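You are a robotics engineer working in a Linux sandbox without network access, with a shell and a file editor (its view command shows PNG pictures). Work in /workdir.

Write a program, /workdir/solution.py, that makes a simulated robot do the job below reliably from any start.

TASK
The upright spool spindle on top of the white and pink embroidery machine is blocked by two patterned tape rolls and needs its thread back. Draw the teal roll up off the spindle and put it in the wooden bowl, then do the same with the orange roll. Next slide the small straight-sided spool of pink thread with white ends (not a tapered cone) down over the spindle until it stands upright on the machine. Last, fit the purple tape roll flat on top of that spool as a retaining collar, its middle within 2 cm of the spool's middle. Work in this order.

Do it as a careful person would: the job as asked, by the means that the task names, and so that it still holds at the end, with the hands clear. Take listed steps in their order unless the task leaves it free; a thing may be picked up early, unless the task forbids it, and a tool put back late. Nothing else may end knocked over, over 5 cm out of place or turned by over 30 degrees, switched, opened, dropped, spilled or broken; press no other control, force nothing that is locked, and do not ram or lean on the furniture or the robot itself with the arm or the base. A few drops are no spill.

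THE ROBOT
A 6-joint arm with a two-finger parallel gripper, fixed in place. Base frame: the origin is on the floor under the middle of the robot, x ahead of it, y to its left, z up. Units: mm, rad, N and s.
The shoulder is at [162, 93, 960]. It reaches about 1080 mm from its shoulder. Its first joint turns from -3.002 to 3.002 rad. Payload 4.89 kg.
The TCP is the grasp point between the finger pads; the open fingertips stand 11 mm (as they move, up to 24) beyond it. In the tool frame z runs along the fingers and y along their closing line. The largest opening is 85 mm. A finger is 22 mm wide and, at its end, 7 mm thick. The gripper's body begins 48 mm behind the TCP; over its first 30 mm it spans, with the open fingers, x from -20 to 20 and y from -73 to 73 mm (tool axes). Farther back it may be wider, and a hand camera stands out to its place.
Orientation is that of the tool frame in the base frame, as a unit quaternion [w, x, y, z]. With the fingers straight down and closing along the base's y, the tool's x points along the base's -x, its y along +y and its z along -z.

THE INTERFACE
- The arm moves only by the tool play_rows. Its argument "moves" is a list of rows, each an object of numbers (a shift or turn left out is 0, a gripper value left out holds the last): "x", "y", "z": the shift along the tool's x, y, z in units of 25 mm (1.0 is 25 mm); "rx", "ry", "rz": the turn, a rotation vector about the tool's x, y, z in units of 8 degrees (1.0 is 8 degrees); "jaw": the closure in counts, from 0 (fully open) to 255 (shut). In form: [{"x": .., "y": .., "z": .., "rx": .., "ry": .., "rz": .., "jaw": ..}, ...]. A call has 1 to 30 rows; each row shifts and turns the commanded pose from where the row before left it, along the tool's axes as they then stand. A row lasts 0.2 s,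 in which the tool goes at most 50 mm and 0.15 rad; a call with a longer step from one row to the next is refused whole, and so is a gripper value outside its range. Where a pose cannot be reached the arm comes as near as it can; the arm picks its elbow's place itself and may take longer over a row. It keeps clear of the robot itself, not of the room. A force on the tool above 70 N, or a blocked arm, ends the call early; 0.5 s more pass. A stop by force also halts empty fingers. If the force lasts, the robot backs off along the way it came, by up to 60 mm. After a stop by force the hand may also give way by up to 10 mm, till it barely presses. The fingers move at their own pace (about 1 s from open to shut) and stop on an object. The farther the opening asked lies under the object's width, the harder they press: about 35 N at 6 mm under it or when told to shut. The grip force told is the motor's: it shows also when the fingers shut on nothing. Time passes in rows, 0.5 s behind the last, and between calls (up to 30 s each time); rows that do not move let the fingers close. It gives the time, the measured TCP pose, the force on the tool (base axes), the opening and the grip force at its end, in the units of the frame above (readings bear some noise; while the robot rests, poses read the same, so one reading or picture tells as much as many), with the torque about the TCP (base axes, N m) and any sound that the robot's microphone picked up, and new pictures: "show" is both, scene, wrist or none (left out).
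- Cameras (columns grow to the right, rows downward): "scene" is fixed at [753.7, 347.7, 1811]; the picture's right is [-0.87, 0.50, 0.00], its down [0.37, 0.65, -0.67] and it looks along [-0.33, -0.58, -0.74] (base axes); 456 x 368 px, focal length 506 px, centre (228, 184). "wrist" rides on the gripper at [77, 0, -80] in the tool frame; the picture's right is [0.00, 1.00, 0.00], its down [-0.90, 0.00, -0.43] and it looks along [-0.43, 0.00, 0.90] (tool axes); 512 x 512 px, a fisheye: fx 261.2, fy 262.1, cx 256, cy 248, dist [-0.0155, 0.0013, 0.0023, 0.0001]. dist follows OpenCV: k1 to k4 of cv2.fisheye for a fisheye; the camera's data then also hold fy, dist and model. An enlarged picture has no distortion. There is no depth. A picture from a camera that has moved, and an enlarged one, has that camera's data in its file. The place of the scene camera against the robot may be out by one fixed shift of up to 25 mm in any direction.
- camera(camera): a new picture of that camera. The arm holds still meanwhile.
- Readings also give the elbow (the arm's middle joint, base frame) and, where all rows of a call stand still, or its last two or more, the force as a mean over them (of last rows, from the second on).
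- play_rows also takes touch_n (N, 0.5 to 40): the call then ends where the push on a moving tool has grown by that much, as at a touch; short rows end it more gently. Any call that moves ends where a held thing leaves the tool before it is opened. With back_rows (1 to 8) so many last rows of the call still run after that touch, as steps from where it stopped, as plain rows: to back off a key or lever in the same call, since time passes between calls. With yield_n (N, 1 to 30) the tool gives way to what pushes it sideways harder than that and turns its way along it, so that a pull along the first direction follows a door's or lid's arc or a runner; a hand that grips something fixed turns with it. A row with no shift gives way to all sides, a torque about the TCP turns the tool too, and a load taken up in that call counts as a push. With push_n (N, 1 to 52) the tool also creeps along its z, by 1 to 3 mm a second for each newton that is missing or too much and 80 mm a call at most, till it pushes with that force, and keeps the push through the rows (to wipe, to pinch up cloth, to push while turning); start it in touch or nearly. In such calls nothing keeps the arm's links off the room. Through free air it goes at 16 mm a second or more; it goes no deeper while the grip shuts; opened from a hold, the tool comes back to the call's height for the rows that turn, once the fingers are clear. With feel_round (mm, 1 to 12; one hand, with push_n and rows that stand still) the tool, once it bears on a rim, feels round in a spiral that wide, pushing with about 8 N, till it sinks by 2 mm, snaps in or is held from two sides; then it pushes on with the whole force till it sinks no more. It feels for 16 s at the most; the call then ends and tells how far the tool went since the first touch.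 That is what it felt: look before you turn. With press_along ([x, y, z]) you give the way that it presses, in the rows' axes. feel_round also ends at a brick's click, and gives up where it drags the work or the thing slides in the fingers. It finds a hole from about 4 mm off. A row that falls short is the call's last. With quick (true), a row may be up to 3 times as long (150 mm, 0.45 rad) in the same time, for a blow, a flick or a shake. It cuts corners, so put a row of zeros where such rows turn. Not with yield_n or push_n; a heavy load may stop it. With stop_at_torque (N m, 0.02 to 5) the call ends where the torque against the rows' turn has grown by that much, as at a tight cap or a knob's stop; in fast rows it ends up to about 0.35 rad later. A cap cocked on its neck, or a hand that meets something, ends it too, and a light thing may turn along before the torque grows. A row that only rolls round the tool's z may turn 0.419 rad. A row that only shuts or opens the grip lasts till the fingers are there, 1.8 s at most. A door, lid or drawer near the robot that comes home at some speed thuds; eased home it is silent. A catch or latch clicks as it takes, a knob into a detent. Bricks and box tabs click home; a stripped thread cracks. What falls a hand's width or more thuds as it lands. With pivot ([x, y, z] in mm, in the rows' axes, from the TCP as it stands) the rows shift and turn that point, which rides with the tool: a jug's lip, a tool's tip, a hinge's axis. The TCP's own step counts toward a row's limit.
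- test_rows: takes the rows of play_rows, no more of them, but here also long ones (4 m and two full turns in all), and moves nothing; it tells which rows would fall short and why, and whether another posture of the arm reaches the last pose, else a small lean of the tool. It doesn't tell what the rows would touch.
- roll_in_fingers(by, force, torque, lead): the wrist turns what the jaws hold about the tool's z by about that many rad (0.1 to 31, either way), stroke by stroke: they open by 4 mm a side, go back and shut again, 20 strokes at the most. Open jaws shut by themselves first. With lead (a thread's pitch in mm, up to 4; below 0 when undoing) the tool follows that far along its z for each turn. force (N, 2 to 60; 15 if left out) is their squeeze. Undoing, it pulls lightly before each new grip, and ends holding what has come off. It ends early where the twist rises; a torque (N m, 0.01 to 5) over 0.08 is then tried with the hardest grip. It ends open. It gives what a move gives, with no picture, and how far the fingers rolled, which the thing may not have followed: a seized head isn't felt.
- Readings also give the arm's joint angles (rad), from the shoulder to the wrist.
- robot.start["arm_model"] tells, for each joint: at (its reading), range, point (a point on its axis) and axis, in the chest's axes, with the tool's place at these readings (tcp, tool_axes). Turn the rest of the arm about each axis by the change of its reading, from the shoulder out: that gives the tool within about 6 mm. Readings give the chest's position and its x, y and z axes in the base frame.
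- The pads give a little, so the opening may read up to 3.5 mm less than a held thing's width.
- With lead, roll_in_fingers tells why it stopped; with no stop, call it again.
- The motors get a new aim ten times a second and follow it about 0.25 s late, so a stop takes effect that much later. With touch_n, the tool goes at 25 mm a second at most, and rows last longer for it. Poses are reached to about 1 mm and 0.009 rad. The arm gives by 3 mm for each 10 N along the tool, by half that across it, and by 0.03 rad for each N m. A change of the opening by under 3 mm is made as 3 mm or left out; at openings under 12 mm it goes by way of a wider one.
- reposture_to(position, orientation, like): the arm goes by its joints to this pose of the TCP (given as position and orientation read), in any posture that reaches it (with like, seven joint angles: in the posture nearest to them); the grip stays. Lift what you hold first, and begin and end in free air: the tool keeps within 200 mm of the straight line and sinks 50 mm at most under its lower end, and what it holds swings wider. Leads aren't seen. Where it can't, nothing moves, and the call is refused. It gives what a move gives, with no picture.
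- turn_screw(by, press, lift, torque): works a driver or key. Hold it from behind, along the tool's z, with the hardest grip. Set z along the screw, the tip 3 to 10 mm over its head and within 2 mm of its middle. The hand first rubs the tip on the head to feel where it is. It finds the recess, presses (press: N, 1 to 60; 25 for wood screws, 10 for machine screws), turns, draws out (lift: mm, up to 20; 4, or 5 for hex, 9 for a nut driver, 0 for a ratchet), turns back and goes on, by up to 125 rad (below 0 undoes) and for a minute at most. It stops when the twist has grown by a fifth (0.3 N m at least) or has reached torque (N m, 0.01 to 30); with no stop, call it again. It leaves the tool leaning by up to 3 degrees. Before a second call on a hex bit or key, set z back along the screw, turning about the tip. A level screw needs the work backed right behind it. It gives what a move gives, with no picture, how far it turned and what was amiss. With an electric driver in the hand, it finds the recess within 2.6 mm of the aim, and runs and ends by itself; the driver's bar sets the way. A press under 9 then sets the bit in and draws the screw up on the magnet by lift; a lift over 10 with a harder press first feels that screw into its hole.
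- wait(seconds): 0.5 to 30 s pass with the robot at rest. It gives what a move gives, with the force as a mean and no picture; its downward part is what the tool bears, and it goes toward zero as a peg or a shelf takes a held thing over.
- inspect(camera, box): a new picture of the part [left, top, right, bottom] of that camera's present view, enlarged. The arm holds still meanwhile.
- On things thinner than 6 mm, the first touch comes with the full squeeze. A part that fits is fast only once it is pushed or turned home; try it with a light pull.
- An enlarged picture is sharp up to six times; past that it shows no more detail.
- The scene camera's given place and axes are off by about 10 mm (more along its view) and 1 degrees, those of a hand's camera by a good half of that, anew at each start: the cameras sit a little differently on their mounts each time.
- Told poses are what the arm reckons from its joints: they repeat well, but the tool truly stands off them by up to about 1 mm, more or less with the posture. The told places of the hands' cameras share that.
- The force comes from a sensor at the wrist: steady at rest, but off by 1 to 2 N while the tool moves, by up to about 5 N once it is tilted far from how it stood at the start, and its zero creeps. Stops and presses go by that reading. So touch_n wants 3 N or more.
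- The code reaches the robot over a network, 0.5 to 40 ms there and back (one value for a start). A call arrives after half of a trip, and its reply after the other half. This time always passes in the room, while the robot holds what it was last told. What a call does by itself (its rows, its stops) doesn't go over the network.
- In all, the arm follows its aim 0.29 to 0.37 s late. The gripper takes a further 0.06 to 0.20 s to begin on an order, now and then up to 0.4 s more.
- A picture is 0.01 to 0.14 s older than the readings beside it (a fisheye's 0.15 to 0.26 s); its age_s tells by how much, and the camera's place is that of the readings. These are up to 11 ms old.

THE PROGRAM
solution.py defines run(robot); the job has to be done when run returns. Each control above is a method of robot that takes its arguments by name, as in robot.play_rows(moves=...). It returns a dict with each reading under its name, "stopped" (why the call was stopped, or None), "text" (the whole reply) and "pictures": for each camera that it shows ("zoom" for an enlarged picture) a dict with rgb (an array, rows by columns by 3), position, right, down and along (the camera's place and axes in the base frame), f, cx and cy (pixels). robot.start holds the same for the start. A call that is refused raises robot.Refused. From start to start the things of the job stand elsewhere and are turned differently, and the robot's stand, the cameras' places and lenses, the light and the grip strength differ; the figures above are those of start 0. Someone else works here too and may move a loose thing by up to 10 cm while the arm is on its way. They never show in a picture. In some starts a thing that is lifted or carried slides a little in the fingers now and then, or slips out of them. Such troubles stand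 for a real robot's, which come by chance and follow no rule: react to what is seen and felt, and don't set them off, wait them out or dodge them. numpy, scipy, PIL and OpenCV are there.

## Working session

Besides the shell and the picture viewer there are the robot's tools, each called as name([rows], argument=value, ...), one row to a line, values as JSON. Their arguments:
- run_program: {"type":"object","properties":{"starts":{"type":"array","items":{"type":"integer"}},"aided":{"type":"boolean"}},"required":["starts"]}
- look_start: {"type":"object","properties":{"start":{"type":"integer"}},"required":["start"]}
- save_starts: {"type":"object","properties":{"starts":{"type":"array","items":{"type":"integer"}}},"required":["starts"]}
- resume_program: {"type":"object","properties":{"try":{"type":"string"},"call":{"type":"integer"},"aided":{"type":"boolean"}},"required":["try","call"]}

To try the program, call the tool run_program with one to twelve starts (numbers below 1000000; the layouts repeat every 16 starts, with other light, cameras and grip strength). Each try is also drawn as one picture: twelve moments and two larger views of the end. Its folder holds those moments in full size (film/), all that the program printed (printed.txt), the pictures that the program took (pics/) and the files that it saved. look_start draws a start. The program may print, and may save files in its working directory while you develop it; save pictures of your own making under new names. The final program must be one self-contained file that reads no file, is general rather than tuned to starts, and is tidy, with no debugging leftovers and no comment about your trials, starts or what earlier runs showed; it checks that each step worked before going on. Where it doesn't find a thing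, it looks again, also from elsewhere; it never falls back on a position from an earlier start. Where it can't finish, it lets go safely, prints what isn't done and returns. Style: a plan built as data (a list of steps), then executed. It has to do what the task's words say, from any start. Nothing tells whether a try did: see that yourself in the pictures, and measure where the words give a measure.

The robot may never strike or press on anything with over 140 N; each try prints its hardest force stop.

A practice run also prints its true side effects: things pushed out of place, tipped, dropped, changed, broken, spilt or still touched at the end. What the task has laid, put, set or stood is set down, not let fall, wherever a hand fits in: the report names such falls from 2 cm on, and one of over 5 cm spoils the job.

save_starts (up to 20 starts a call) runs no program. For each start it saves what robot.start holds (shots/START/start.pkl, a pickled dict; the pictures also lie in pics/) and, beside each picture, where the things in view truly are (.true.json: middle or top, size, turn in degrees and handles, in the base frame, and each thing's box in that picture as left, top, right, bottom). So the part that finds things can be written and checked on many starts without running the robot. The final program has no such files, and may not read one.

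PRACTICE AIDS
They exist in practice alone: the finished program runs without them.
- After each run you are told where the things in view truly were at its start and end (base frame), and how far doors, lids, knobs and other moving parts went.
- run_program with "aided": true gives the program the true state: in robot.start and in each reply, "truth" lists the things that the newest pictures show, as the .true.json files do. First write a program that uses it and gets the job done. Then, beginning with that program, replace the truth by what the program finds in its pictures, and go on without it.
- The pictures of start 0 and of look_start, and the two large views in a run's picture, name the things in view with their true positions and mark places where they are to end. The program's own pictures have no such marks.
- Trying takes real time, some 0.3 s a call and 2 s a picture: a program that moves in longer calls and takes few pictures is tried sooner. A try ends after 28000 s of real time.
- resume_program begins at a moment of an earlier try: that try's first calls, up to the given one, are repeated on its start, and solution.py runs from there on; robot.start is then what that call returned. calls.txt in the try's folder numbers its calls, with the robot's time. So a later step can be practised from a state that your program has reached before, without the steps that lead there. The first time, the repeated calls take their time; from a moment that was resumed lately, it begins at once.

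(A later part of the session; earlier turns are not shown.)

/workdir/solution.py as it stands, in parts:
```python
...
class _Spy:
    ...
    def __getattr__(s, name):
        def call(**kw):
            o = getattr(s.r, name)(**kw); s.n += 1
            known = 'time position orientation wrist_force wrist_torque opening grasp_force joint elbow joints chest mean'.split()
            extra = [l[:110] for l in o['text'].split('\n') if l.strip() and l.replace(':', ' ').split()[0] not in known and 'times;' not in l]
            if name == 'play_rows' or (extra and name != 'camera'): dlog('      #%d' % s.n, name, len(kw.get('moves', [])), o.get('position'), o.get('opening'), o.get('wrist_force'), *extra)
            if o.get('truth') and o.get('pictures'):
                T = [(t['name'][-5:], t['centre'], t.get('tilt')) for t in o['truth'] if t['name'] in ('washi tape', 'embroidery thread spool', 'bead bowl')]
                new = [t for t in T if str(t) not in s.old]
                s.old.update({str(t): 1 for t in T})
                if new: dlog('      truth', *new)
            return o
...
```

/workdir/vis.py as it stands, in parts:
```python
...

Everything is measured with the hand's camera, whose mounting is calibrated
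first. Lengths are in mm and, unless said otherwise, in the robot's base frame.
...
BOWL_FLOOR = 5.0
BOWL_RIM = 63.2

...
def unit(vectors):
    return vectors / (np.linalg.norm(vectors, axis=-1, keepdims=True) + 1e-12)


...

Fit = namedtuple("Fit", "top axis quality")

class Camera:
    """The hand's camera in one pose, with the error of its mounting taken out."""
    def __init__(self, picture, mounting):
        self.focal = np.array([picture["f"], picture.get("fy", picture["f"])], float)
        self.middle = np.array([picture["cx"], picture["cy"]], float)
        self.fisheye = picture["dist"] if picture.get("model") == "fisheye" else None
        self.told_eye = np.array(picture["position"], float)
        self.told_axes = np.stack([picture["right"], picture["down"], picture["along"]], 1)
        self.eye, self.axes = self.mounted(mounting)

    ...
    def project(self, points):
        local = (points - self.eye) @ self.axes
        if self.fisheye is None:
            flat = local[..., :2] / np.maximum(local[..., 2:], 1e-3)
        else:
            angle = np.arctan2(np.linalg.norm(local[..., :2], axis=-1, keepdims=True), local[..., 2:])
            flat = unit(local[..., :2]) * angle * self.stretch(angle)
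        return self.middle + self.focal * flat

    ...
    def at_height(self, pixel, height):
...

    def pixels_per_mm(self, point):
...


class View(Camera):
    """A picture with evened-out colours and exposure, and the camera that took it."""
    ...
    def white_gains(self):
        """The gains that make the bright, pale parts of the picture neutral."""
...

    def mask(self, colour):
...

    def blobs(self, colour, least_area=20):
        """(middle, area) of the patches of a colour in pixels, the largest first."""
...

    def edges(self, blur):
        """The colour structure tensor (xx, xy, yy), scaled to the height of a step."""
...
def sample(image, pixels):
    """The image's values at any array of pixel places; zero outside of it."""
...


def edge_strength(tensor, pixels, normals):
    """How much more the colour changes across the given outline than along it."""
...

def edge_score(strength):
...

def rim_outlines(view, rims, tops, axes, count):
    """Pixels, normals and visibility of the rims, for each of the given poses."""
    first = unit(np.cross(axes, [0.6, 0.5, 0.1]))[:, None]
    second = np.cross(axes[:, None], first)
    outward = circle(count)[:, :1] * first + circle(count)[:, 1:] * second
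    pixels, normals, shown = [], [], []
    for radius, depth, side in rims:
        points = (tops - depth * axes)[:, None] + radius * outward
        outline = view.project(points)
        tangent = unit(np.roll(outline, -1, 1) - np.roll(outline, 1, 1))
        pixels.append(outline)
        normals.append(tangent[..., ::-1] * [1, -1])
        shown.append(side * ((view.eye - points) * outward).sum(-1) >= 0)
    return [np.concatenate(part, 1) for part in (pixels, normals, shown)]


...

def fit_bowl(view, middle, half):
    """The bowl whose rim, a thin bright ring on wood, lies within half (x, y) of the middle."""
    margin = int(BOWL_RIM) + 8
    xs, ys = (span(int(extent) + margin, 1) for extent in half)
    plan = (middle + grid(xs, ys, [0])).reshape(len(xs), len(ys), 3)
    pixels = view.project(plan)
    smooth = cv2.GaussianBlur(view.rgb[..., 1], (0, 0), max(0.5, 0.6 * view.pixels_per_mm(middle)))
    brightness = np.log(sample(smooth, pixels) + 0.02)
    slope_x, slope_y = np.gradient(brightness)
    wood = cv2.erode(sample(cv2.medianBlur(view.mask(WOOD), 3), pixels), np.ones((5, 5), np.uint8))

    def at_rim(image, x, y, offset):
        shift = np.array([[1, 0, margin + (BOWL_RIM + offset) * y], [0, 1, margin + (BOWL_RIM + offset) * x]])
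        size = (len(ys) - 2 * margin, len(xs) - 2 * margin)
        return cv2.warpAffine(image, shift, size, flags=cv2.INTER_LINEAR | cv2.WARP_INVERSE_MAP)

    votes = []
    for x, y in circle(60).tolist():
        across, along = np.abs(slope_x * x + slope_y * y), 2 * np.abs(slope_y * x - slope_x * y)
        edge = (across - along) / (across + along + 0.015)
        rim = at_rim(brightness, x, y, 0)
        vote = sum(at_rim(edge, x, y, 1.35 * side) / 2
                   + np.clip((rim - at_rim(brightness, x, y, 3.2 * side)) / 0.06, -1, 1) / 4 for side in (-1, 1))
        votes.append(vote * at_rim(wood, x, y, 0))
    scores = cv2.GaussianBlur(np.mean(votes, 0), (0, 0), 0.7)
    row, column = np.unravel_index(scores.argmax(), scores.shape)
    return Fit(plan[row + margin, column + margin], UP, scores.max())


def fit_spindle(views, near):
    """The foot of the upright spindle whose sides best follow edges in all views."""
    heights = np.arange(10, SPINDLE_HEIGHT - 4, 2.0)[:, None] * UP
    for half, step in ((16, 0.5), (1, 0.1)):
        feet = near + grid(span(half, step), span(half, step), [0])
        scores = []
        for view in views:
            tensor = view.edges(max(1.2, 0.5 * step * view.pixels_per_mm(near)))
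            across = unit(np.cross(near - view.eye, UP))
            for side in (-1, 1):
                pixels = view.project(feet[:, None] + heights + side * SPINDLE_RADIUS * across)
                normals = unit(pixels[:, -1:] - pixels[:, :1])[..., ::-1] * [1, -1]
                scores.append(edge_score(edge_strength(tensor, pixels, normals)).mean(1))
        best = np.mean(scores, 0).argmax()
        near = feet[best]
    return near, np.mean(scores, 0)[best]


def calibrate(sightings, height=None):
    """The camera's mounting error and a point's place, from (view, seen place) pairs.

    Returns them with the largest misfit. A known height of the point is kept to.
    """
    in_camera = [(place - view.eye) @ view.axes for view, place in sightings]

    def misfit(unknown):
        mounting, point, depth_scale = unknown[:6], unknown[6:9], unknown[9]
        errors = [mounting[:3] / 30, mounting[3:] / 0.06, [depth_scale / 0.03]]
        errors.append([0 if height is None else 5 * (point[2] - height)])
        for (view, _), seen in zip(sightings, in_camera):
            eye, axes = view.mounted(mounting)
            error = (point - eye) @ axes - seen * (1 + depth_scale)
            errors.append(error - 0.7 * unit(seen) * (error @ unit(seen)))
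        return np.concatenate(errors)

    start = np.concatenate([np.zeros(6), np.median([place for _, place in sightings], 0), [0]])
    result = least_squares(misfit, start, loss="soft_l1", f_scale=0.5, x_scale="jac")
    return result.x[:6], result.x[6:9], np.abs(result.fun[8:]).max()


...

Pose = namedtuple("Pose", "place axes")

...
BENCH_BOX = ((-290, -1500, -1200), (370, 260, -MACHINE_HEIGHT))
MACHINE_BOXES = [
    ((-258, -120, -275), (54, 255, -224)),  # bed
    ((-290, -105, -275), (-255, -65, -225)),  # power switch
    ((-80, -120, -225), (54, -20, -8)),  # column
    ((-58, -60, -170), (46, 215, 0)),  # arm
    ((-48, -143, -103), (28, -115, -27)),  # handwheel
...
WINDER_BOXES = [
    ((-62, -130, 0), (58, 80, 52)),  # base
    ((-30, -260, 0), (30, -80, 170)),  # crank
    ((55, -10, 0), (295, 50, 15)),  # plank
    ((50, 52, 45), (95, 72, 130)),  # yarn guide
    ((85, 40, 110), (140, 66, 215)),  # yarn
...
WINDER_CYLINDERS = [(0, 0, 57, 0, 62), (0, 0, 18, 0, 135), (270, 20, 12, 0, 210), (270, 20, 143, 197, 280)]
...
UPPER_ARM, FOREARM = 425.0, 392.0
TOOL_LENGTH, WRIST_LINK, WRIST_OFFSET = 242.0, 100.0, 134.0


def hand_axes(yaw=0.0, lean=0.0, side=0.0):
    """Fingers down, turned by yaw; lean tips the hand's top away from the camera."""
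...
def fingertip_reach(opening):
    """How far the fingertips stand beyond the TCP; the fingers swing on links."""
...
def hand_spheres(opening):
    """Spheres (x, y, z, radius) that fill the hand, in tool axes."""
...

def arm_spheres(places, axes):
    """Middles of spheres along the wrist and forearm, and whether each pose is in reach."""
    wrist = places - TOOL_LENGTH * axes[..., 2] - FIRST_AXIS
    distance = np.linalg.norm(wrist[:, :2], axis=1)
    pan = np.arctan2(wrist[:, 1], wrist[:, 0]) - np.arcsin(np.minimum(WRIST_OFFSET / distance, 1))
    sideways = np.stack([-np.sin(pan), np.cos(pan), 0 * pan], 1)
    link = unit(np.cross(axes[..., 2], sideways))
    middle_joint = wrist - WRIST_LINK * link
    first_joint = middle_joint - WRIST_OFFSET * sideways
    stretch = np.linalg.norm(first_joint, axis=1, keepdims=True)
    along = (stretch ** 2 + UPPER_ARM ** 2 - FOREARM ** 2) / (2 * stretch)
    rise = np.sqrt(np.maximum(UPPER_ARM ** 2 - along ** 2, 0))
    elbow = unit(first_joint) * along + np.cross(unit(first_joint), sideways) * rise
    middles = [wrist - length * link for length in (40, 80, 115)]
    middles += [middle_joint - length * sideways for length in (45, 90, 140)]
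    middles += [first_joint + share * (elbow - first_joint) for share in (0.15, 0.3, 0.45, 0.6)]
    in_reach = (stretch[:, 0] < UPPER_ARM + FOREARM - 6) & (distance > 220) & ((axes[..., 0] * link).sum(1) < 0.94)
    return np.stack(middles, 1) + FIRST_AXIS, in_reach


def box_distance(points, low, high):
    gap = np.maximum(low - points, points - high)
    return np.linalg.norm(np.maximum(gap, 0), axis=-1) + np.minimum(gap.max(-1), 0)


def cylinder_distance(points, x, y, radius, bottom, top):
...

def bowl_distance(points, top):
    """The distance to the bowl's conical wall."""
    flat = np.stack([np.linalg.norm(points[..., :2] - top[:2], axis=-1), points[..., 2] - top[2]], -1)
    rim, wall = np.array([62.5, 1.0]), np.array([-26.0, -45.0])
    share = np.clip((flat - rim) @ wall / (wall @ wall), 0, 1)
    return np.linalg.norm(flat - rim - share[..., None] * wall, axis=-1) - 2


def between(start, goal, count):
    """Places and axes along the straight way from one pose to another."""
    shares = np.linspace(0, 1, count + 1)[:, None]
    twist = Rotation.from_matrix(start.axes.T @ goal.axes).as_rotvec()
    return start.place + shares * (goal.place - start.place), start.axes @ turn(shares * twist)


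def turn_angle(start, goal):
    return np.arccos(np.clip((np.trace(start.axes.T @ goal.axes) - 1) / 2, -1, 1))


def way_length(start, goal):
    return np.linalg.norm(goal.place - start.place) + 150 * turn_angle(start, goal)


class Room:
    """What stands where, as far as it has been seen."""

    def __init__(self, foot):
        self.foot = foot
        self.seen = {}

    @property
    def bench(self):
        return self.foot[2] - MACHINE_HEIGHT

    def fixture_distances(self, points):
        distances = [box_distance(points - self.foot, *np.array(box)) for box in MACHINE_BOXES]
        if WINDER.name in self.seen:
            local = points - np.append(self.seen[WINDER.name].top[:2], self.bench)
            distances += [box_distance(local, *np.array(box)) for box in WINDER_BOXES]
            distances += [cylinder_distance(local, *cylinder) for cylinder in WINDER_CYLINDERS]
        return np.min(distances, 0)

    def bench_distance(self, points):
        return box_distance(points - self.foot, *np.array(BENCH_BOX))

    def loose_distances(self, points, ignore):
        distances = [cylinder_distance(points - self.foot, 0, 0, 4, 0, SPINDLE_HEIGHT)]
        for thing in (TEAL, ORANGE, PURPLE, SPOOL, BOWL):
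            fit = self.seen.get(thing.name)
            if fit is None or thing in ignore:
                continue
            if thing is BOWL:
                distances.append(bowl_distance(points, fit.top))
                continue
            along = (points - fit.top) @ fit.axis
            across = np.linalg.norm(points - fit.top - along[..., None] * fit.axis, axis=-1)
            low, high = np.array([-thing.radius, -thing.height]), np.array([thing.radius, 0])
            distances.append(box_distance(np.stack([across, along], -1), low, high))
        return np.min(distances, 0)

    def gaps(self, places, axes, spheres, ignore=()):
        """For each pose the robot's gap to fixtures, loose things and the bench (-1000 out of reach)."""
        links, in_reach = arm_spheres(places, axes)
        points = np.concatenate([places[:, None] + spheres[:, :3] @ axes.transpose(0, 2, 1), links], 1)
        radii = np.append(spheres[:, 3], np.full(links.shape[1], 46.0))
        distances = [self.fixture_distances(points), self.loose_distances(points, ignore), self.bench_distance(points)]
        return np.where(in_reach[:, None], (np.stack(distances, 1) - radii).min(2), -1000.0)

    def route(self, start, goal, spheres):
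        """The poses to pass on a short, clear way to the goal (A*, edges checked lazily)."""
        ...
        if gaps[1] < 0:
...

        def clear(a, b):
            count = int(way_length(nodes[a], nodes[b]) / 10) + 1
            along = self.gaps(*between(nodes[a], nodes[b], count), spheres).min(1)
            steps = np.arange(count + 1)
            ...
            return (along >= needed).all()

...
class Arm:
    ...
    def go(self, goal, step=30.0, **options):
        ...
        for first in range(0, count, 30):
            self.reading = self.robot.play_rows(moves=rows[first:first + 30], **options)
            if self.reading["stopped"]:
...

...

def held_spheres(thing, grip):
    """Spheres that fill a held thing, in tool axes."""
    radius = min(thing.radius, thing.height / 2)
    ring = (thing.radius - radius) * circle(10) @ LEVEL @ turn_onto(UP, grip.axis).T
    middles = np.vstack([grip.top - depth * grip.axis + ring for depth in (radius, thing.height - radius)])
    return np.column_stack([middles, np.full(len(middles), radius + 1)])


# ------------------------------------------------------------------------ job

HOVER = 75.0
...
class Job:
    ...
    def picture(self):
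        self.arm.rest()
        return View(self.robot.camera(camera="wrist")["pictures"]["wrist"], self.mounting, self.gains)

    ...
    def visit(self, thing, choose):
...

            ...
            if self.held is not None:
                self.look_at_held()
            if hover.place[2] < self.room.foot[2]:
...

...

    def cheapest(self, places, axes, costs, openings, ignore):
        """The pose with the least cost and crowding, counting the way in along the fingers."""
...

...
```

View /workdir/runs/008_start29/film.png

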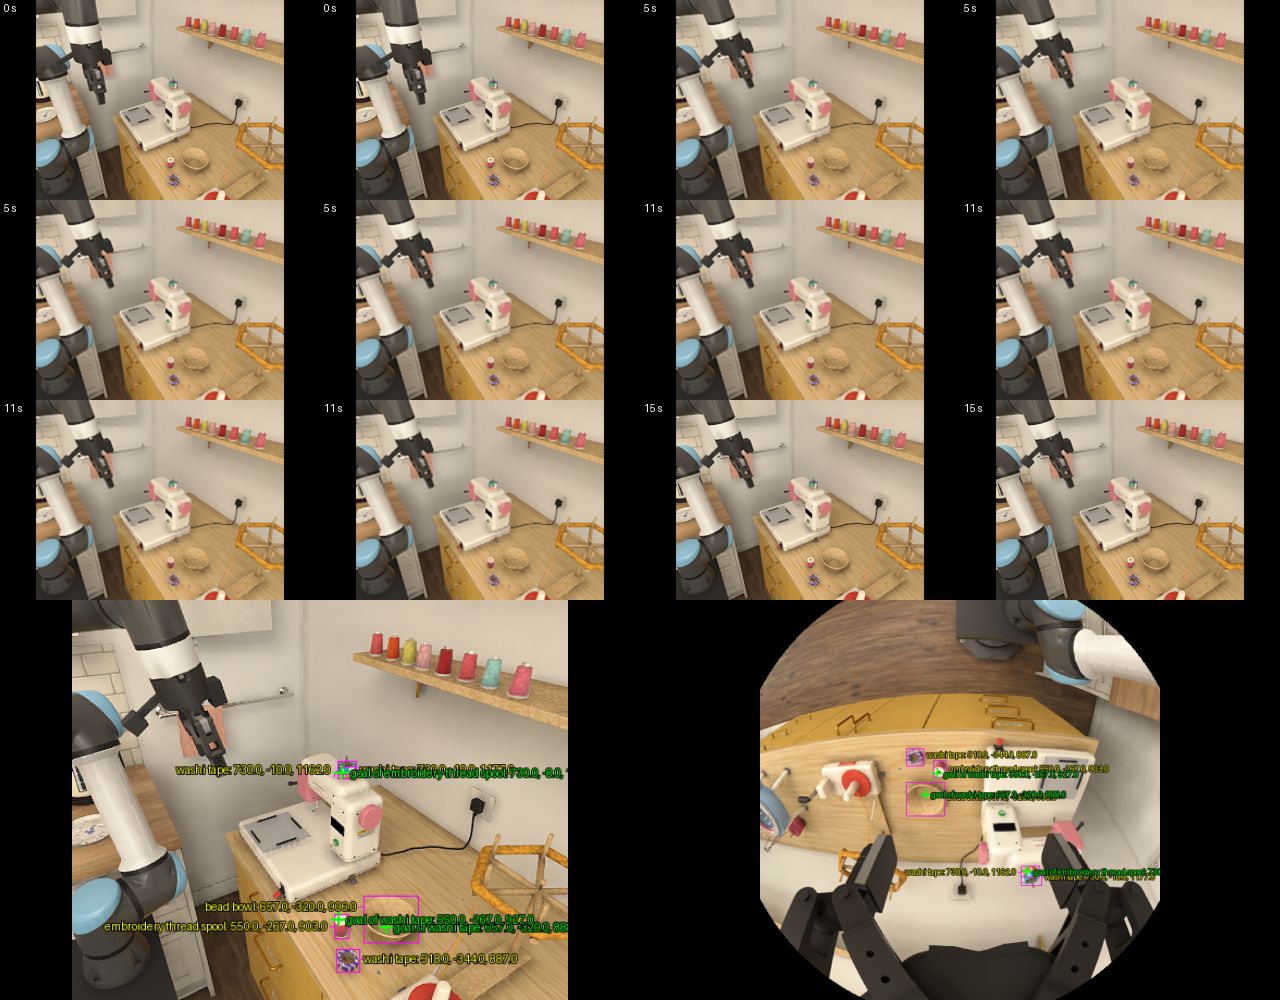

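```bash
cd /workdir && rm -rf src_v2 && cp -r src src_v2 && cat > src/a_head.py <<'EOF'
"""Clears an embroidery machine's spool spindle, threads it and fits a collar.

Everything is measured with the hand's camera, whose mounting is calibrated
first. Lengths are in mm and, unless said otherwise, in the robot's base frame.
"""
import heapq
from collections import namedtuple

import cv2
import numpy as np
from scipy.optimize import least_squares
from scipy.spatial.transform import Rotation

UP = np.array([0.0, 0.0, 1.0])
LEVEL = np.eye(3)[:2]

# Hue (degrees), saturation and value, each from and to.
Colour = namedtuple("Colour", "hue saturation value")
PINK = Colour((315, 358), (0.4, 1), (0.2, 1))
RED = Colour((345, 18), (0.5, 1), (0.3, 1))
WHITE = Colour((0, 360), (0, 0.18), (0.55, 1))
PALE = Colour((0, 360), (0, 0.25), (0.2, 1))
WOOD = Colour((15, 60), (0.12, 0.7), (0.25, 1))

# A round thing is picked out by the colours in cues, and measured by its rims,
# by the radius of its flank and by coloured patches. Rims and patches are circles:
# (radius, height over the middle, side). Side 1 shows only where it faces the
# camera, side -1 where it faces away, side 0 all round.
Thing = namedtuple("Thing", "name radius height cues rims flank patches", defaults=[(), (), 0.0, ()])


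def tape_roll(name, colour):
    return Thing(name, 25.0, 15.0, (colour,), ((15.8, 7.5, 0), (24.4, 7.5, -1), (24.7, -7.1, 1)), 24.7,
                 (((20.0, 7.5, 0), colour), ((24.6, 0, 1), colour)))


TEAL = tape_roll("teal roll", Colour((160, 205), (0.3, 1), (0.15, 1)))
ORANGE = tape_roll("orange roll", Colour((10, 30), (0.68, 1), (0.25, 1)))
PURPLE = tape_roll("purple roll", Colour((235, 305), (0.25, 1), (0.12, 1)))
SPOOL = Thing("pink spool", 16.5, 46.0, (PINK, WHITE),
              ((4.9, 23, 0), (16.1, 23, -1), (16.1, 21.1, 1), (15.7, -21.1, 1), (16.1, -23, 1)), 15.7,
              (((10.5, 23, 0), PALE), ((15.7, 12, 1), PINK), ((15.7, -6, 1), PINK)))
SPINDLE = Thing("spindle", 3.0, 55.0, flank=3.0)
# The place of these two is the middle of the bowl's rim and of the winder's disc.
BOWL = Thing("wooden bowl", 63.2, 49.0)
WINDER = Thing("yarn winder", 55.0, 57.0, (RED,), ((55.0, 0, 0),), 0.0, (((44.0, 0, 0), RED),))

MACHINE_HEIGHT = 275.0
BOWL_FLOOR = 5.0


class Trouble(Exception):
    """A step did not work out; it may be tried again."""


def length(vectors):
    return np.linalg.norm(vectors, axis=-1)


def unit(vectors):
    return vectors / (length(vectors)[..., None] + 1e-12)


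def level_distance(a, b):
    return length((a - b)[..., :2])


def turn(rotation_vector):
    return Rotation.from_rotvec(rotation_vector).as_matrix()


def tilt_of(axis):
    """The angle in degrees by which an axis, taken either way round, is off upright."""
    return np.degrees(np.arccos(np.minimum(np.abs(axis[..., 2]), 1)))


def grid(*ranges):
    """All combinations of the given values, one in each row."""
    return np.stack(np.meshgrid(*ranges, indexing="ij"), -1).reshape(-1, len(ranges)).astype(float)


def span(half, step):
    count = int(round(half / step))
    return np.arange(-count, count + 1) * float(step)


def circle(count):
    """Points evenly spaced round the unit circle."""
    angles = np.linspace(0, 2 * np.pi, count, endpoint=False)
    return np.stack([np.cos(angles), np.sin(angles)], 1)


def round_about(axes, count):
    """For each axis, directions evenly spaced round it."""
    first = unit(np.cross(axes, [0.6, 0.5, 0.62]))[:, None]
    return circle(count)[:, :1] * first + circle(count)[:, 1:] * np.cross(axes[:, None], first)


def hemisphere(count):
    """Directions evenly spread over the upper half of a sphere."""
    heights, angles = np.linspace(0, 1, count), np.arange(count) * np.pi * (3 - np.sqrt(5))
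    radii = np.sqrt(1 - heights ** 2)
    return np.stack([radii * np.cos(angles), radii * np.sin(angles), heights], 1)
EOF
python3 - <<'EOF'
s=open('/workdir/src_v2/b_vision.py').read()
head=s[:s.index('def rim_outlines(')].replace('Fit = namedtuple("Fit", "top axis quality")','Fit = namedtuple("Fit", "middle axis quality", defaults=[UP, 1.0])')
head=head.replace("np.arctan2(np.linalg.norm(local[..., :2], axis=-1, keepdims=True), local[..., 2:])","np.arctan2(length(local[..., :2])[..., None], local[..., 2:])").replace("np.linalg.norm(","length(")
body='''def normals_of(tangents):
    return unit(tangents)[..., ::-1] * [1, -1]


def circle_outline(view, ring, middles, axes, count):
    """Pixels, normals and visibility of one of a thing's circles, for each of the given poses."""
    radius, height, side = ring
    centres, outward = middles + height * axes, round_about(axes, count)
    points = centres[:, None] + radius * outward
    pixels = view.project(points)
    facing = ((view.eye - points) * outward).sum(-1) > 0
    end_shows = np.broadcast_to((unit(view.eye - centres) * axes).sum(-1, keepdims=True) > 0.1, facing.shape)
    shown = {1: facing, -1: facing != end_shows, 0: end_shows}[side]
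    return pixels, normals_of(np.roll(pixels, -1, 1) - np.roll(pixels, 1, 1)), shown


def flank_outline(view, thing, side, middles, axes, count):
    """The same for the thing's left or right flank; it counts as shown when seen from the side."""
    across = np.cross(axes, view.eye - middles)
    share = np.minimum(thing.flank / (length(across) + 1e-6), 1)[:, None]
    offsets = thing.flank * (share * unit(np.cross(across, axes)) + side * np.sqrt(1 - share ** 2) * unit(across))
    heights = np.linspace(-0.4, 0.4, count)[:, None] * thing.height
    pixels = view.project((middles + offsets)[:, None] + heights * axes[:, None])
    shown = length(across) > 0.87 * length(view.eye - middles)
    normals = np.broadcast_to(normals_of(pixels[:, -1:] - pixels[:, :1]), pixels.shape)
    return pixels, normals, np.broadcast_to(shown[:, None], pixels.shape[:2])


def outline(view, thing, middles, axes, count):
    """Pixels, normals and visibility of all of the thing's edges, with count points on each rim."""
    parts = [circle_outline(view, rim, middles, axes, count) for rim in thing.rims]
    if thing.flank:
        along = max(2, int(count * thing.height / thing.radius / 8))
        parts += [flank_outline(view, thing, side, middles, axes, along) for side in (-1, 1)]
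    return [np.concatenate(part, 1) for part in zip(*parts)]


def toward_camera(view, middles, axes):
    """The axes, reversed where they point away from the camera."""
    return axes * np.where(((view.eye - middles) * axes).sum(-1, keepdims=True) < 0, -1, 1)


def colour_shares(view, thing, middles, axes):
    """For each of the thing's patches and each pose, the share of the patch that has its colour."""
    shares = []
    for ring, colour in thing.patches:
        pixels, _, shown = circle_outline(view, ring, middles, toward_camera(view, middles, axes), 16)
        shares.append((sample(view.mask(colour).astype(np.float32), pixels) * shown).sum(1) / (shown.sum(1) + 0.1))
    return np.array(shares)


def rate_poses(view, thing, middles, axes, step):
    """How well colours and edges suit the thing in each pose; the poses lie a step apart."""
    tensor = view.edges(max(1.0, 0.5 * step * view.pixels_per_mm(middles.mean(0))))
    scores = 0.4 * np.minimum(colour_shares(view, thing, middles, axes), 0.7).mean(0)
    promising = np.argsort(-scores, kind="stable")[:max(6000, (scores > 0.5 * scores.max()).sum())]
    for part in np.array_split(promising, len(promising) // 3000 + 1):
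        facing = toward_camera(view, middles[part], axes[part])
        pixels, normals, shown = outline(view, thing, middles[part], facing, 32)
        scores[part] += (edge_score(edge_strength(tensor, pixels, normals)) * shown).sum(1) / (shown.sum(1) + 0.1)
    return scores


def nearest_edges(tensor, pixels, normals, reach):
    """The offset along each normal to the strongest edge in reach, and its strength."""
    offsets = span(reach, 0.25)
    strength = edge_strength(tensor, pixels[:, None] + offsets[:, None] * normals[:, None], normals[:, None])
    best = (strength * (1 - 0.5 * (offsets / reach) ** 2)).argmax(1)
    inside = (best > 0) & (best < len(offsets) - 1)
    return offsets[best], np.maximum(strength[np.arange(len(best)), best], 0) * inside


def refine_pose(view, thing, guess, step, shifts, tilts):
    """Pulls the outline onto the edges, by shifts along and tilts about the given directions."""
    tensor = view.edges(1.2)
    shifts, tilts = np.reshape(shifts, (-1, 3)), np.reshape(tilts, (-1, 3))
    middle, axis = guess.middle, toward_camera(view, guess.middle, guess.axis)

    def changed(change):
        return middle + change[:len(shifts)] @ shifts, turn(0.03 * change[len(shifts):] @ tilts) @ axis

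    def edges_at(pose):
        return [part[0] for part in outline(view, thing, pose[0][None], pose[1][None], 96)]

    for reach in np.geomspace(max(2.5, step * view.pixels_per_mm(middle)), 2.5, 6):
        pixels, normals, shown = edges_at((middle, axis))
        offsets, strength = nearest_edges(tensor, pixels, normals, reach)
        weight = edge_score(strength) * shown

        def misfit(change):
            moved = ((edges_at(changed(change))[0] - pixels) * normals).sum(-1)
            return np.append(weight * (moved - offsets), 0.05 * change)

        start = np.zeros(len(shifts) + len(tilts))
        middle, axis = changed(least_squares(misfit, start, loss="cauchy", f_scale=reach / 4, max_nfev=12).x)
    pixels, normals, shown = edges_at((middle, axis))
    offsets, strength = nearest_edges(tensor, pixels, normals, 5.0)
    on_edge = shown & (np.abs(offsets) <= 2.0) & (strength > 3.0)
    return Fit(middle, axis if axis @ guess.axis > 0 else -axis, on_edge.sum() / (shown.sum() + 0.1))


def fit_thing(view, thing, middles, axes, step, shifts=np.eye(3), tilts=np.eye(3), tries=3):
    """The pose that suits the picture best, searched from each of the middles with each of the axes."""
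    axes = np.reshape(axes, (-1, 3))
    middles, axes = np.repeat(middles, len(axes), 0), np.tile(axes, (len(middles), 1))
    scores = rate_poses(view, thing, middles, axes, step)
    fits = []
    for _ in range(tries):
        best = scores.argmax()
        fits.append(refine_pose(view, thing, Fit(middles[best], axes[best]), step, shifts, tilts))
        scores[(length(middles - middles[best]) < 2.5 * step) & (np.abs(axes @ axes[best]) > 0.98)] = -1
    return best_of(fits)


def best_of(fits):
    return max(fits, key=lambda fit: fit.quality)


def around_sight(view, point, half, depth, step):
    """Places round a point: across the sight line, and nearer or farther along it."""
    sight = unit(point - view.eye)
    directions = np.vstack([round_about(sight[None], 4)[0, :2], sight])
    return point + grid(span(half, step), span(half, step), span(depth, 6 * step)) @ directions


def recognised(view, thing, fit, least_quality):
    """Whether the fit follows enough edges, and the thing has its colour."""
    return fit.quality > least_quality and colour_shares(view, thing, fit.middle[None], fit.axis[None]).max() > 0.25


'''
bowl=s[s.index('def fit_bowl('):s.index('def fit_spindle(')].replace('BOWL_RIM','BOWL.radius')
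bowl=bowl.replace('''        shift = np.array([[1, 0, margin + (BOWL.radius + offset) * y], [0, 1, margin + (BOWL.radius + offset) * x]])
''','''        radius = BOWL.radius + offset
        shift = np.array([[1, 0, margin + radius * y], [0, 1, margin + radius * x]])
''')
rest='''def area_in_bowl(view, roll, bowl):
    """How much of the bowl's mouth shows the roll's colour, in square mm."""
    offsets = grid(span(60, 1), span(60, 1), [0])
    pixels = view.project(bowl.middle + offsets[length(offsets) < 60])
    return sample(view.mask(roll.cues[0]), pixels).sum()


def fit_spindle(views, near):
    """The upright spindle near that middle whose flanks best follow edges in all views."""
    for half, step in ((12, 0.5), (1, 0.1)):
        middles = near + grid(span(half, step), span(half, step), [0])
        scores = []
        for view in views:
            tensor = view.edges(max(1.2, 0.5 * step * view.pixels_per_mm(near)))
            pixels, normals, _ = outline(view, SPINDLE, middles, np.broadcast_to(UP, middles.shape), 10)
            scores.append(edge_score(edge_strength(tensor, pixels, normals)).mean(1))
        scores = np.mean(scores, 0)
        near = middles[scores.argmax()]
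    return Fit(near, UP, scores.max())


'''
open('/workdir/src/b_vision.py','w').write(head+body+bowl+rest+s[s.index('def calibrate('):])

r=open('/workdir/src_v2/c_room.py').read()
def sub(a,b):
    global r
    assert a in r,a; r=r.replace(a,b)
def cut(a,b,new):
    global r
    i=r.index(a); j=r.index(b,i); r=r[:i]+new+r[j:]
cut('def bowl_distance(','def between(','''def bowl_distance(points, middle):
    """The distance to the bowl's conical wall."""
    flat = np.stack([level_distance(points, middle), points[..., 2] - middle[2]], -1)
    rim, wall = np.array([62.5, 1.0]), np.array([-26.0, -45.0])
    share = np.clip((flat - rim) @ wall / (wall @ wall), 0, 1)
    return length(flat - rim - share[..., None] * wall) - 2


def thing_distance(points, thing, fit):
    along = (points - fit.middle) @ fit.axis
    across = length(points - fit.middle - along[..., None] * fit.axis)
    half = np.array([thing.radius, thing.height / 2])
    return box_distance(np.stack([across, along], -1), -half, half)


def shifted(pose, offset):
    return Pose(pose.place + offset, pose.axes)


def backed_off(pose, distance):
    return shifted(pose, -distance * pose.axes[..., 2])


''')
sub('''    return start.place + shares * (goal.place - start.place), start.axes @ turn(shares * twist)''','''    return Pose(start.place + shares * (goal.place - start.place), start.axes @ turn(shares * twist))''')
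sub('"""Places and axes along the straight way from one pose to another."""','"""The poses along the straight way from one pose to another."""')
sub("np.arccos(np.clip((np.trace(start.axes.T @ goal.axes) - 1) / 2, -1, 1))","np.arccos(np.clip(((start.axes * goal.axes).sum((-1, -2)) - 1) / 2, -1, 1))")
sub("np.linalg.norm(goal.place - start.place) + 150","length(goal.place - start.place) + 150")
sub('Pose = namedtuple("Pose", "place axes")','# One pose of the TCP, or many of them stacked.\nPose = namedtuple("Pose", "place axes")')
sub("def arm_spheres(places, axes):","def held_spheres(thing, grip):\n    \"\"\"Spheres that fill a held thing, in tool axes.\"\"\"\n    radius = min(thing.radius, thing.height / 2)\n    ring = grip.middle + (thing.radius - radius) * round_about(grip.axis[None], 10)[0]\n    middles = np.vstack([ring + end * (thing.height / 2 - radius) * grip.axis for end in (-1, 1)])\n    return np.column_stack([middles, np.full(len(middles), radius + 1)])\n\n\ndef arm_spheres(places, axes):")
sub("np.linalg.norm(wrist[:, :2], axis=1)","length(wrist[:, :2])")
sub("np.linalg.norm(first_joint, axis=1, keepdims=True)","length(first_joint)[:, None]")
sub("wrist - length * link for length in","wrist - reach * link for reach in")
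sub("middle_joint - length * sideways for length in","middle_joint - reach * sideways for reach in")
sub("np.linalg.norm(np.maximum(gap, 0), axis=-1)","length(np.maximum(gap, 0))")
cut('class Room:','        def clear(a, b)','''class Room:
    """What stands where, as far as it has been seen, and poses that the arm could not get to."""

    def __init__(self, foot):
        self.foot = foot
        self.seen = {}
        self.barred = []

    @property
    def bench(self):
        return self.foot[2] - MACHINE_HEIGHT

    def on_spindle(self, thing, over=0.0):
        """The place of a thing that stands round the spindle, that high over its foot."""
        return Fit(self.foot + UP * (over + thing.height / 2))

    def fixture_distance(self, points):
        distances = [box_distance(points - self.foot, *np.array(box)) for box in MACHINE_BOXES]
        if WINDER in self.seen:
            local = points - np.append(self.seen[WINDER].middle[:2], self.bench)
            distances += [box_distance(local, *np.array(box)) for box in WINDER_BOXES]
            distances += [cylinder_distance(local, *cylinder) for cylinder in WINDER_CYLINDERS]
        return np.min(distances, 0)

    def bench_distance(self, points):
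        return box_distance(points - self.foot, *np.array(BENCH_BOX))

    def loose_distance(self, points, ignore):
        distances = [thing_distance(points, SPINDLE, self.on_spindle(SPINDLE))]
        distances += [bowl_distance(points, fit.middle) if thing is BOWL else thing_distance(points, thing, fit)
                      for thing, fit in self.seen.items() if thing not in (WINDER, ignore)]
        return np.min(distances, 0)

    def gaps(self, poses, spheres, ignore=None):
        """For each pose the robot's gaps to fixtures, loose things and the bench; -1000 if out of reach."""
        places, axes = poses.place.reshape(-1, 3), poses.axes.reshape(-1, 3, 3)
        links, in_reach = arm_spheres(places, axes)
        for pose in self.barred:
            in_reach &= way_length(pose, Pose(places, axes)) > 20
        points = np.concatenate([places[:, None] + spheres[:, :3] @ axes.transpose(0, 2, 1), links], 1)
        radii = np.append(spheres[:, 3], np.full(links.shape[1], 46.0))
        distances = [self.fixture_distance(points), self.loose_distance(points, ignore), self.bench_distance(points)]
        return np.where(in_reach[:, None], (np.stack(distances, 1) - radii).min(2), -1000.0)

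    def cheapest(self, poses, costs, openings, ignore=None):
        """The pose with the least cost and crowding, counting the way in along the fingers."""
        stations = [(opening, 0) for opening in openings] + [(max(openings), back) for back in (20, 45, HOVER)]
        gaps = np.min([self.gaps(backed_off(poses, back), hand_spheres(opening), ignore)
                       for opening, back in stations], 0)
        crowding = 0.15 * np.maximum(25 - gaps[:, 0], 0) ** 2 + 0.4 * np.maximum(10 - gaps[:, 1], 0) ** 2
        total = np.where((gaps > [1.0, 1.5, 2.0]).all(1), costs + crowding, np.inf)
        if not np.isfinite(total.min()):
            raise Trouble("there is no room for the hand")
        return Pose(poses.place[total.argmin()], poses.axes[total.argmin()])

    def route(self, start, goal, spheres):
        """The poses to pass on a short, clear way to the goal (A*, edges checked lazily)."""
        vias = self.foot + grid([-300, -200, -100, 0, 90], [-360, -290, -230, -120, 0], [-160, -60, 40, 110])
        raised = np.array([pose.place + [0, 0, height] for pose in (start, goal) for height in (30, 80)])
        nodes = [start, goal] + [Pose(place, axes) for place in np.vstack([raised, vias])
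                                 for axes in (start.axes, goal.axes, hand_axes())]
        gaps = self.gaps(Pose(*map(np.array, zip(*nodes))), spheres).min(1)
        if gaps[1] < 0:
            raise Trouble("there is no room for the hand at its goal")

''')
sub("self.gaps(*between(nodes[a], nodes[b], count), spheres)","self.gaps(between(nodes[a], nodes[b], count), spheres)")
sub("TOOL_LENGTH, WRIST_LINK, WRIST_OFFSET = 242.0, 100.0, 134.0\n","TOOL_LENGTH, WRIST_LINK, WRIST_OFFSET = 242.0, 100.0, 134.0\nHOVER = 75.0\n")
open('/workdir/src/c_room.py','w').write(r)
EOF
cat > src/d_arm.py <<'EOF'


# ---------------------------------------------------------------- arm and eye

class Arm:
    """Straight moves and the gripper, in terms of poses in the base frame."""

    def __init__(self, robot):
        self.robot = robot
        self.reading = robot.start

    @property
    def pose(self):
        return pose_of(self.reading)

    @property
    def opening(self):
        return self.reading["opening"]

    def go(self, goal, step=30.0, **options):
        """Goes straight to the goal; tells whether it got there without being stopped."""
        start = self.pose
        count = int(max(length(goal.place - start.place) / step, turn_angle(start, goal) / 0.11)) + 1
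        places, axes = between(start, goal, count)
        rows = []
        for i in range(count):
            shift = axes[i].T @ (places[i + 1] - places[i]) / 25
            twist = Rotation.from_matrix(axes[i].T @ axes[i + 1]).as_rotvec(degrees=True) / 8
            rows.append(dict(zip(("x", "y", "z", "rx", "ry", "rz"), map(float, (*shift, *twist)))))
        for first in range(0, count, 30):
            self.reading = self.robot.play_rows(moves=rows[first:first + 30], **options)
            if self.reading["stopped"]:
                return False
        return length(self.pose.place - goal.place) < 6

    def creep(self, goal, force):
        """Goes slowly and stops at a touch; tells whether it touched."""
        return not self.go(goal, step=3.0, touch_n=force)

    def feel_down(self, force):
        """Feels round for a hole under what is held, and pushes it down as far as it goes."""
        down = [float(value) for value in -UP @ self.pose.axes]
        self.reading = self.robot.play_rows(moves=[{"z": 0}] * 3, push_n=force, feel_round=4, press_along=down)

    def settle(self, goal):
        """Corrects the pose until it lies within the arm's finest step of the goal."""
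        for _ in range(4):
            if level_distance(self.pose.place, goal.place) < 0.55 and way_length(self.pose, goal) < 3:
                break
            self.go(goal, step=15.0)

    def rest(self, seconds=0.5):
        self.reading = self.robot.wait(seconds=seconds)

    def open_to(self, width):
        """Sets the opening; 0 grips what is between the fingers."""
        closure = float(np.clip(round(255 * (1 - width / 85.3)), 0, 255))
        self.reading = self.robot.play_rows(moves=[{"jaw": closure}])


def pose_of(reading):
    w, x, y, z = reading["orientation"]
    return Pose(np.array(reading["position"], float), Rotation.from_quat([x, y, z, w]).as_matrix())


class Eye:
    """Takes pictures with the hand's camera, once the arm is at rest."""

    def __init__(self, arm):
        self.arm = arm
        self.robot = arm.robot
        self.mounting = np.zeros(6)
        self.gains = np.ones(3)

    def picture(self):
        self.arm.rest()
        return View(self.robot.camera(camera="wrist")["pictures"]["wrist"], self.mounting, self.gains)

    def camera_now(self):
        pose, start = self.arm.pose, pose_of(self.robot.start)
        picture = dict(self.robot.start["pictures"]["wrist"])
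        rotation = pose.axes @ start.axes.T
        picture["position"] = pose.place + rotation @ (picture["position"] - start.place)
        picture.update({name: rotation @ picture[name] for name in ("right", "down", "along")})
        return Camera(picture, self.mounting)

    def zoom(self, point, half):
        """An enlarged view of what lies within half mm of the point."""
        self.arm.rest()
        camera = self.camera_now()
        height, width = self.robot.start["pictures"]["wrist"]["rgb"].shape[:2]
        half = np.clip(half * camera.pixels_per_mm(point), 43, 170)
        middle = np.clip(camera.project(point), half, [width - half, height - half])
        box = [int(value) for value in (*(middle - half), *(middle + half))]
        return View(self.robot.inspect(camera="wrist", box=box)["pictures"]["zoom"], self.mounting, self.gains)

    def examine(self, thing, guess, search=12.0, depth=12.0):
        """The fit of a thing that lies about as guessed, or None."""
        view = self.zoom(guess.middle, 32 + search)
        step = max(search / 12, 1.0)
        fit = fit_thing(view, thing, around_sight(view, guess.middle, search, depth, step), guess.axis, step)
        return fit if recognised(view, thing, fit, 0.55) else None

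    def identify(self, thing, place):
        """The fit of a thing near the place, whichever way it lies, or None."""
        view = self.zoom(place, 50)
        fit = fit_thing(view, thing, around_sight(view, place, 20, 36, 2.0), UP, 2.0)
        if fit.quality < 0.85:
            middles = around_sight(view, place, 15, 18, 3.0)
            fit = best_of([fit, fit_thing(view, thing, middles, hemisphere(140), 3.0, tries=8)])
        return fit if recognised(view, thing, fit, 0.68) else None
EOF
cat > src/e_job.py <<'EOF'


# ------------------------------------------------------------------------ job

# Poses (place, yaw, lean) to look from: for the machine in the base frame, for
# the bench from the spindle's foot and for calibrating from the teal roll.
MACHINE_LOOKS = [((470, -40, 1400), 0, -28), ((470, 140, 1400), 0, -28), ((440, -260, 1400), 0, -28),
                 ((470, 0, 1400), 40, -15), ((470, -100, 1400), -40, -15)]
BENCH_LOOKS = [((-130, -280, 60), 0, 0), ((-20, -270, 40), 0, -10), ((-230, -230, 0), 0, -10),
               ((-170, 20, 80), 0, 0), ((-20, 0, 120), 0, -10), ((60, -260, -60), 0, -10),
               ((-130, -300, -20), -70, 10), ((-130, -260, -20), 70, 10), ((-160, -480, 70), 0, 0),
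               ((-260, 60, -80), 0, -25), ((120, -240, -80), 80, -10)]
CALIBRATION_LOOKS = [((-15, 45, 102), 0, 0), ((-35, -45, 102), 0, 0), ((0, 0, 62), 80, 0), ((0, 0, 62), -80, 0),
                     ((0, 0, 62), 0, 0)]


def poses_from(origin, looks):
    return [Pose(origin + np.array(place, float), hand_axes(yaw, lean)) for place, yaw, lean in looks]


def slant_of(axis):
    """The lean of the hand at which a held axis, given in tool axes, stands upright."""
    return (np.degrees(np.arctan2(axis[0], -axis[2])) + 90) % 180 - 90


def slanted(slants):
    return np.stack([np.sin(np.radians(slants)), 0 * slants, -np.cos(np.radians(slants))], -1)


class Job:
    """The steps of the job, and what they know about the room and the hand."""

    def __init__(self, robot):
        self.arm = Arm(robot)
        self.eye = Eye(self.arm)
        self.room = None
        self.held = None  # the thing in the fingers
        self.grip = None  # how it sits there, in tool axes
        self.way_out = None  # the pose to return to from a tight place

    # ----- looking

    def spot_bowl(self, view):
        fit = fit_bowl(view, self.room.foot + [35, -340, BOWL.height - MACHINE_HEIGHT], (295, 220))
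        return fit if fit.quality > 0.2 else None

    def spot_winder(self, view):
        for pixel, _ in view.blobs(RED)[:3]:
            middles = view.at_height(pixel, self.room.bench + WINDER.height) + grid(span(20, 2), span(20, 2), [0])
            fit = fit_thing(view, WINDER, middles, UP, 2.0, shifts=LEVEL, tilts=())
            if recognised(view, WINDER, fit, 0.55):
                return fit
        return None

    def candidates(self, view, thing):
        """Places where patches of colour suggest that the thing lies, the likeliest first."""
        room, found = self.room, []
        for rank, colour in enumerate(thing.cues):
            for pixel, area in view.blobs(colour)[:20]:
                points = view.eye + np.arange(60, 800, 3.0)[:, None] * view.ray(pixel)
                landed = np.minimum(room.bench_distance(points), room.fixture_distance(points)) < 5 + thing.height / 3
                place = points[landed.argmax()]
                size = area / (view.pixels_per_mm(place) * thing.radius) ** 2 / np.pi
                if landed.any() and 0.12 < size < 2.5 and place[2] < room.foot[2] + 100:
                    found.append((abs(np.log(size)) + 0.5 * rank, place))
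        return [place for _, place in sorted(found, key=lambda entry: entry[0])]

    def spot(self, view, thing):
        """The fit of a thing that can be made out from where the hand is, or None."""
        if thing in (BOWL, WINDER):
            return self.spot_bowl(view) if thing is BOWL else self.spot_winder(view)
        fits = (self.eye.identify(thing, place) for place in self.candidates(view, thing)[:4])
        return next((fit for fit in fits if fit is not None), None)

    def find(self, *things):
        """Looks over the bench, from one place after another, until all the things are found."""
        seen = self.room.seen
        for pose in poses_from(self.room.foot, BENCH_LOOKS):
            missing = [thing for thing in things if thing not in seen]
            if missing and self.room.gaps(pose, self.spheres()).min() > 8:
                self.travel(pose)
                view = self.eye.picture()
                fits = {thing: self.spot(view, thing) for thing in missing}
                seen.update({thing: fit for thing, fit in fits.items() if fit is not None})
        if any(thing not in seen for thing in things):
            raise Trouble("cannot find the " + " or the ".join(thing.name for thing in things if thing not in seen))

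    def glance(self, view, but):
        """Takes note of things on the bench that have been moved, so that the hand keeps clear of them."""
        seen = self.room.seen
        if but is not BOWL and BOWL in seen:
            seen[BOWL] = self.spot_bowl(view) or seen[BOWL]
        for thing in (SPOOL, PURPLE):
            if thing is but or thing not in seen or seen[thing].middle[2] > self.room.bench + 100:
                continue
            shifts = [(level_distance(place, seen[thing].middle), place) for place in self.candidates(view, thing)]
            if all(shift > 20 for shift, _ in shifts):
                fits = (self.eye.identify(thing, place) for shift, place in shifts if shift < 130)
                seen[thing] = next((fit for fit in fits if fit is not None and fit.quality > 0.8), seen[thing])

    def visit(self, thing, choose):
        """Hovers over a thing until it is seen to be there; returns the pose that choose() gives for it."""
        seen = self.room.seen
        for _ in range(5):
            self.find(thing)
            self.travel(backed_off(choose(), HOVER))
            if self.held is not None:
                self.look_at_held()
            view, expected = self.eye.picture(), seen[thing]
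            if self.arm.pose.place[2] < self.room.foot[2]:
                self.glance(view, but=thing)
            fit = self.spot_bowl(view) if thing is BOWL else self.eye.examine(thing, expected)
            if fit is None:
                print(f"  the {thing.name} is not where it was")
                del seen[thing]
                continue
            seen[thing] = fit
            if length(fit.middle - expected.middle) < 10:
                goal = choose()
                self.travel(backed_off(goal, HOVER))
                return goal
        raise Trouble(f"cannot get a steady view of the {thing.name}")

    def look_at_held(self):
        """Measures how the held thing sits in the fingers, in which it may have slid or turned."""
        view = self.eye.zoom(self.held_fit().middle, 40)
        self.check_hold()
        place, axes = self.arm.pose
        fits = []
        for reach, turning in ((3, 0), (18, 45)):
            middles = self.grip.middle + grid(span(reach, 1.5), [0], span(reach, 1.5))
            slants = slanted(slant_of(self.grip.axis) + span(turning, 5))
            fits.append(fit_thing(view, self.held, place + middles @ axes.T, slants @ axes.T, 1.5, tilts=axes[:, 1]))
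            if fits[0].quality > 0.72:
                break
        if best_of(fits).quality > 0.5:
            self.take_grip(best_of(fits))

    def take_grip(self, fit):
        place, axes = self.arm.pose
        self.grip = Fit((fit.middle - place) @ axes, slanted(slant_of(fit.axis @ axes)), fit.quality)

    def held_fit(self):
        place, axes = self.arm.pose
        return Fit(place + axes @ self.grip.middle, axes @ self.grip.axis, self.grip.quality)

    # ----- moving

    def spheres(self):
        hand = hand_spheres(self.arm.opening)
        return hand if self.held is None else np.vstack([hand, held_spheres(self.held, self.grip)])

    def check_hold(self):
        thing = self.held
        if thing is not None and self.arm.opening < 1.5 * thing.radius:
            self.held = None
            self.arm.rest(2.0)
            raise Trouble(f"the {thing.name} slipped out of the fingers")

    def move(self, goal, step=30.0):
        """Goes straight to the goal. If the arm is stopped, it backs away and that way is barred."""
        start = self.arm.pose
        if self.arm.go(goal, step):
            return self.check_hold()
        self.arm.rest()
        self.check_hold()
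        stop = self.arm.pose
        if way_length(stop, goal) < 6:
            return
        if self.room is not None and goal is not self.way_out:
            self.room.barred.append(toward(stop, goal, 20))
            self.arm.go(toward(stop, start, 25), step=10.0)
        raise Trouble("the arm was stopped on its way")

    def creep(self, goal, force):
        """Goes slowly until a touch; returns by how much the goal was missed."""
        if self.arm.creep(goal, force):
            self.arm.rest()
        self.check_hold()
        return length(self.arm.pose.place - goal.place)

    def come_out(self):
        if self.way_out is not None:
            try:
                self.move(self.way_out, step=12.0)
            finally:
                self.way_out = None

    def travel(self, goal):
        self.come_out()
        if way_length(self.arm.pose, goal) > 3:
            for pose in self.room.route(self.arm.pose, goal, self.spheres()):
                self.move(pose)

    # ----- taking

    def choose_grasp(self, thing):
        """A pose with the fingers on either side of the thing, as near as may be along its axis."""
        fit, width = self.room.seen[thing], 2 * thing.radius
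        axis = fit.axis * np.sign(fit.axis[2] + 1e-9)
        heading, tilt = np.degrees(np.arctan2(axis[1], axis[0])), tilt_of(axis)
        ends = [(0, 0)] if tilt < 8 else [(heading, tilt)] if tilt < 60 else [(heading, tilt), (heading, tilt - 180)]
        deepest = thing.height / 2 - (7 if thing is SPOOL else 3)
        yaw, lean, shy = grid(np.arange(-180, 180, 10), span(90, 10), (0, 4, 8, 12) if thing is SPOOL else (0, 2, 4)).T
        axes = np.vstack([Rotation.from_euler("ZY", end, degrees=True).as_matrix() @ hand_axes(yaw, lean) for end in ends])
        lean, shy = np.tile(np.abs(lean), len(ends)), np.tile(shy, len(ends))
        places = fit.middle + (deepest - shy - fingertip_reach(width))[:, None] * axes[..., 2]
        awkward = np.degrees(turn_angle(Pose(places, axes), Pose(places, hand_axes())))
        costs = 1.5 * lean + 0.05 * awkward + 0.04 * np.maximum(tilt_of(axes[..., 2]) - 35, 0) ** 2
        costs += shy * (2 if thing is SPOOL else 10)
        usable = (axes[:, 2, 2] < -0.45) & (lean <= tilt + 31) & ((awkward < 100) | (tilt > 8))
        return self.room.cheapest(Pose(places[usable], axes[usable]), costs[usable], (width, width + 15), thing)

    def pick(self, thing):
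        """Grips the thing and lifts it; if it is on the spindle, it is drawn straight up."""
        if self.held is thing:
            return
        width = 2 * thing.radius
        self.arm.open_to(width + 15)
        grasp = self.visit(thing, lambda: self.choose_grasp(thing))
        expected = self.room.seen[thing]
        self.way_out = self.arm.pose
        if self.creep(grasp, force=5.0) > 5:
            self.room.barred.append(grasp)
            raise Trouble(f"the fingers met something on their way to the {thing.name}")
        fit = self.eye.examine(thing, expected, search=8.0, depth=6.0)
        if fit is None or level_distance(fit.middle, expected.middle) > 6:
            raise Trouble(f"the {thing.name} is not between the fingers")
        self.arm.open_to(0)
        if not 0.8 * width < self.arm.opening < width + 4:
            self.arm.open_to(width + 15)
            self.room.barred.append(grasp)
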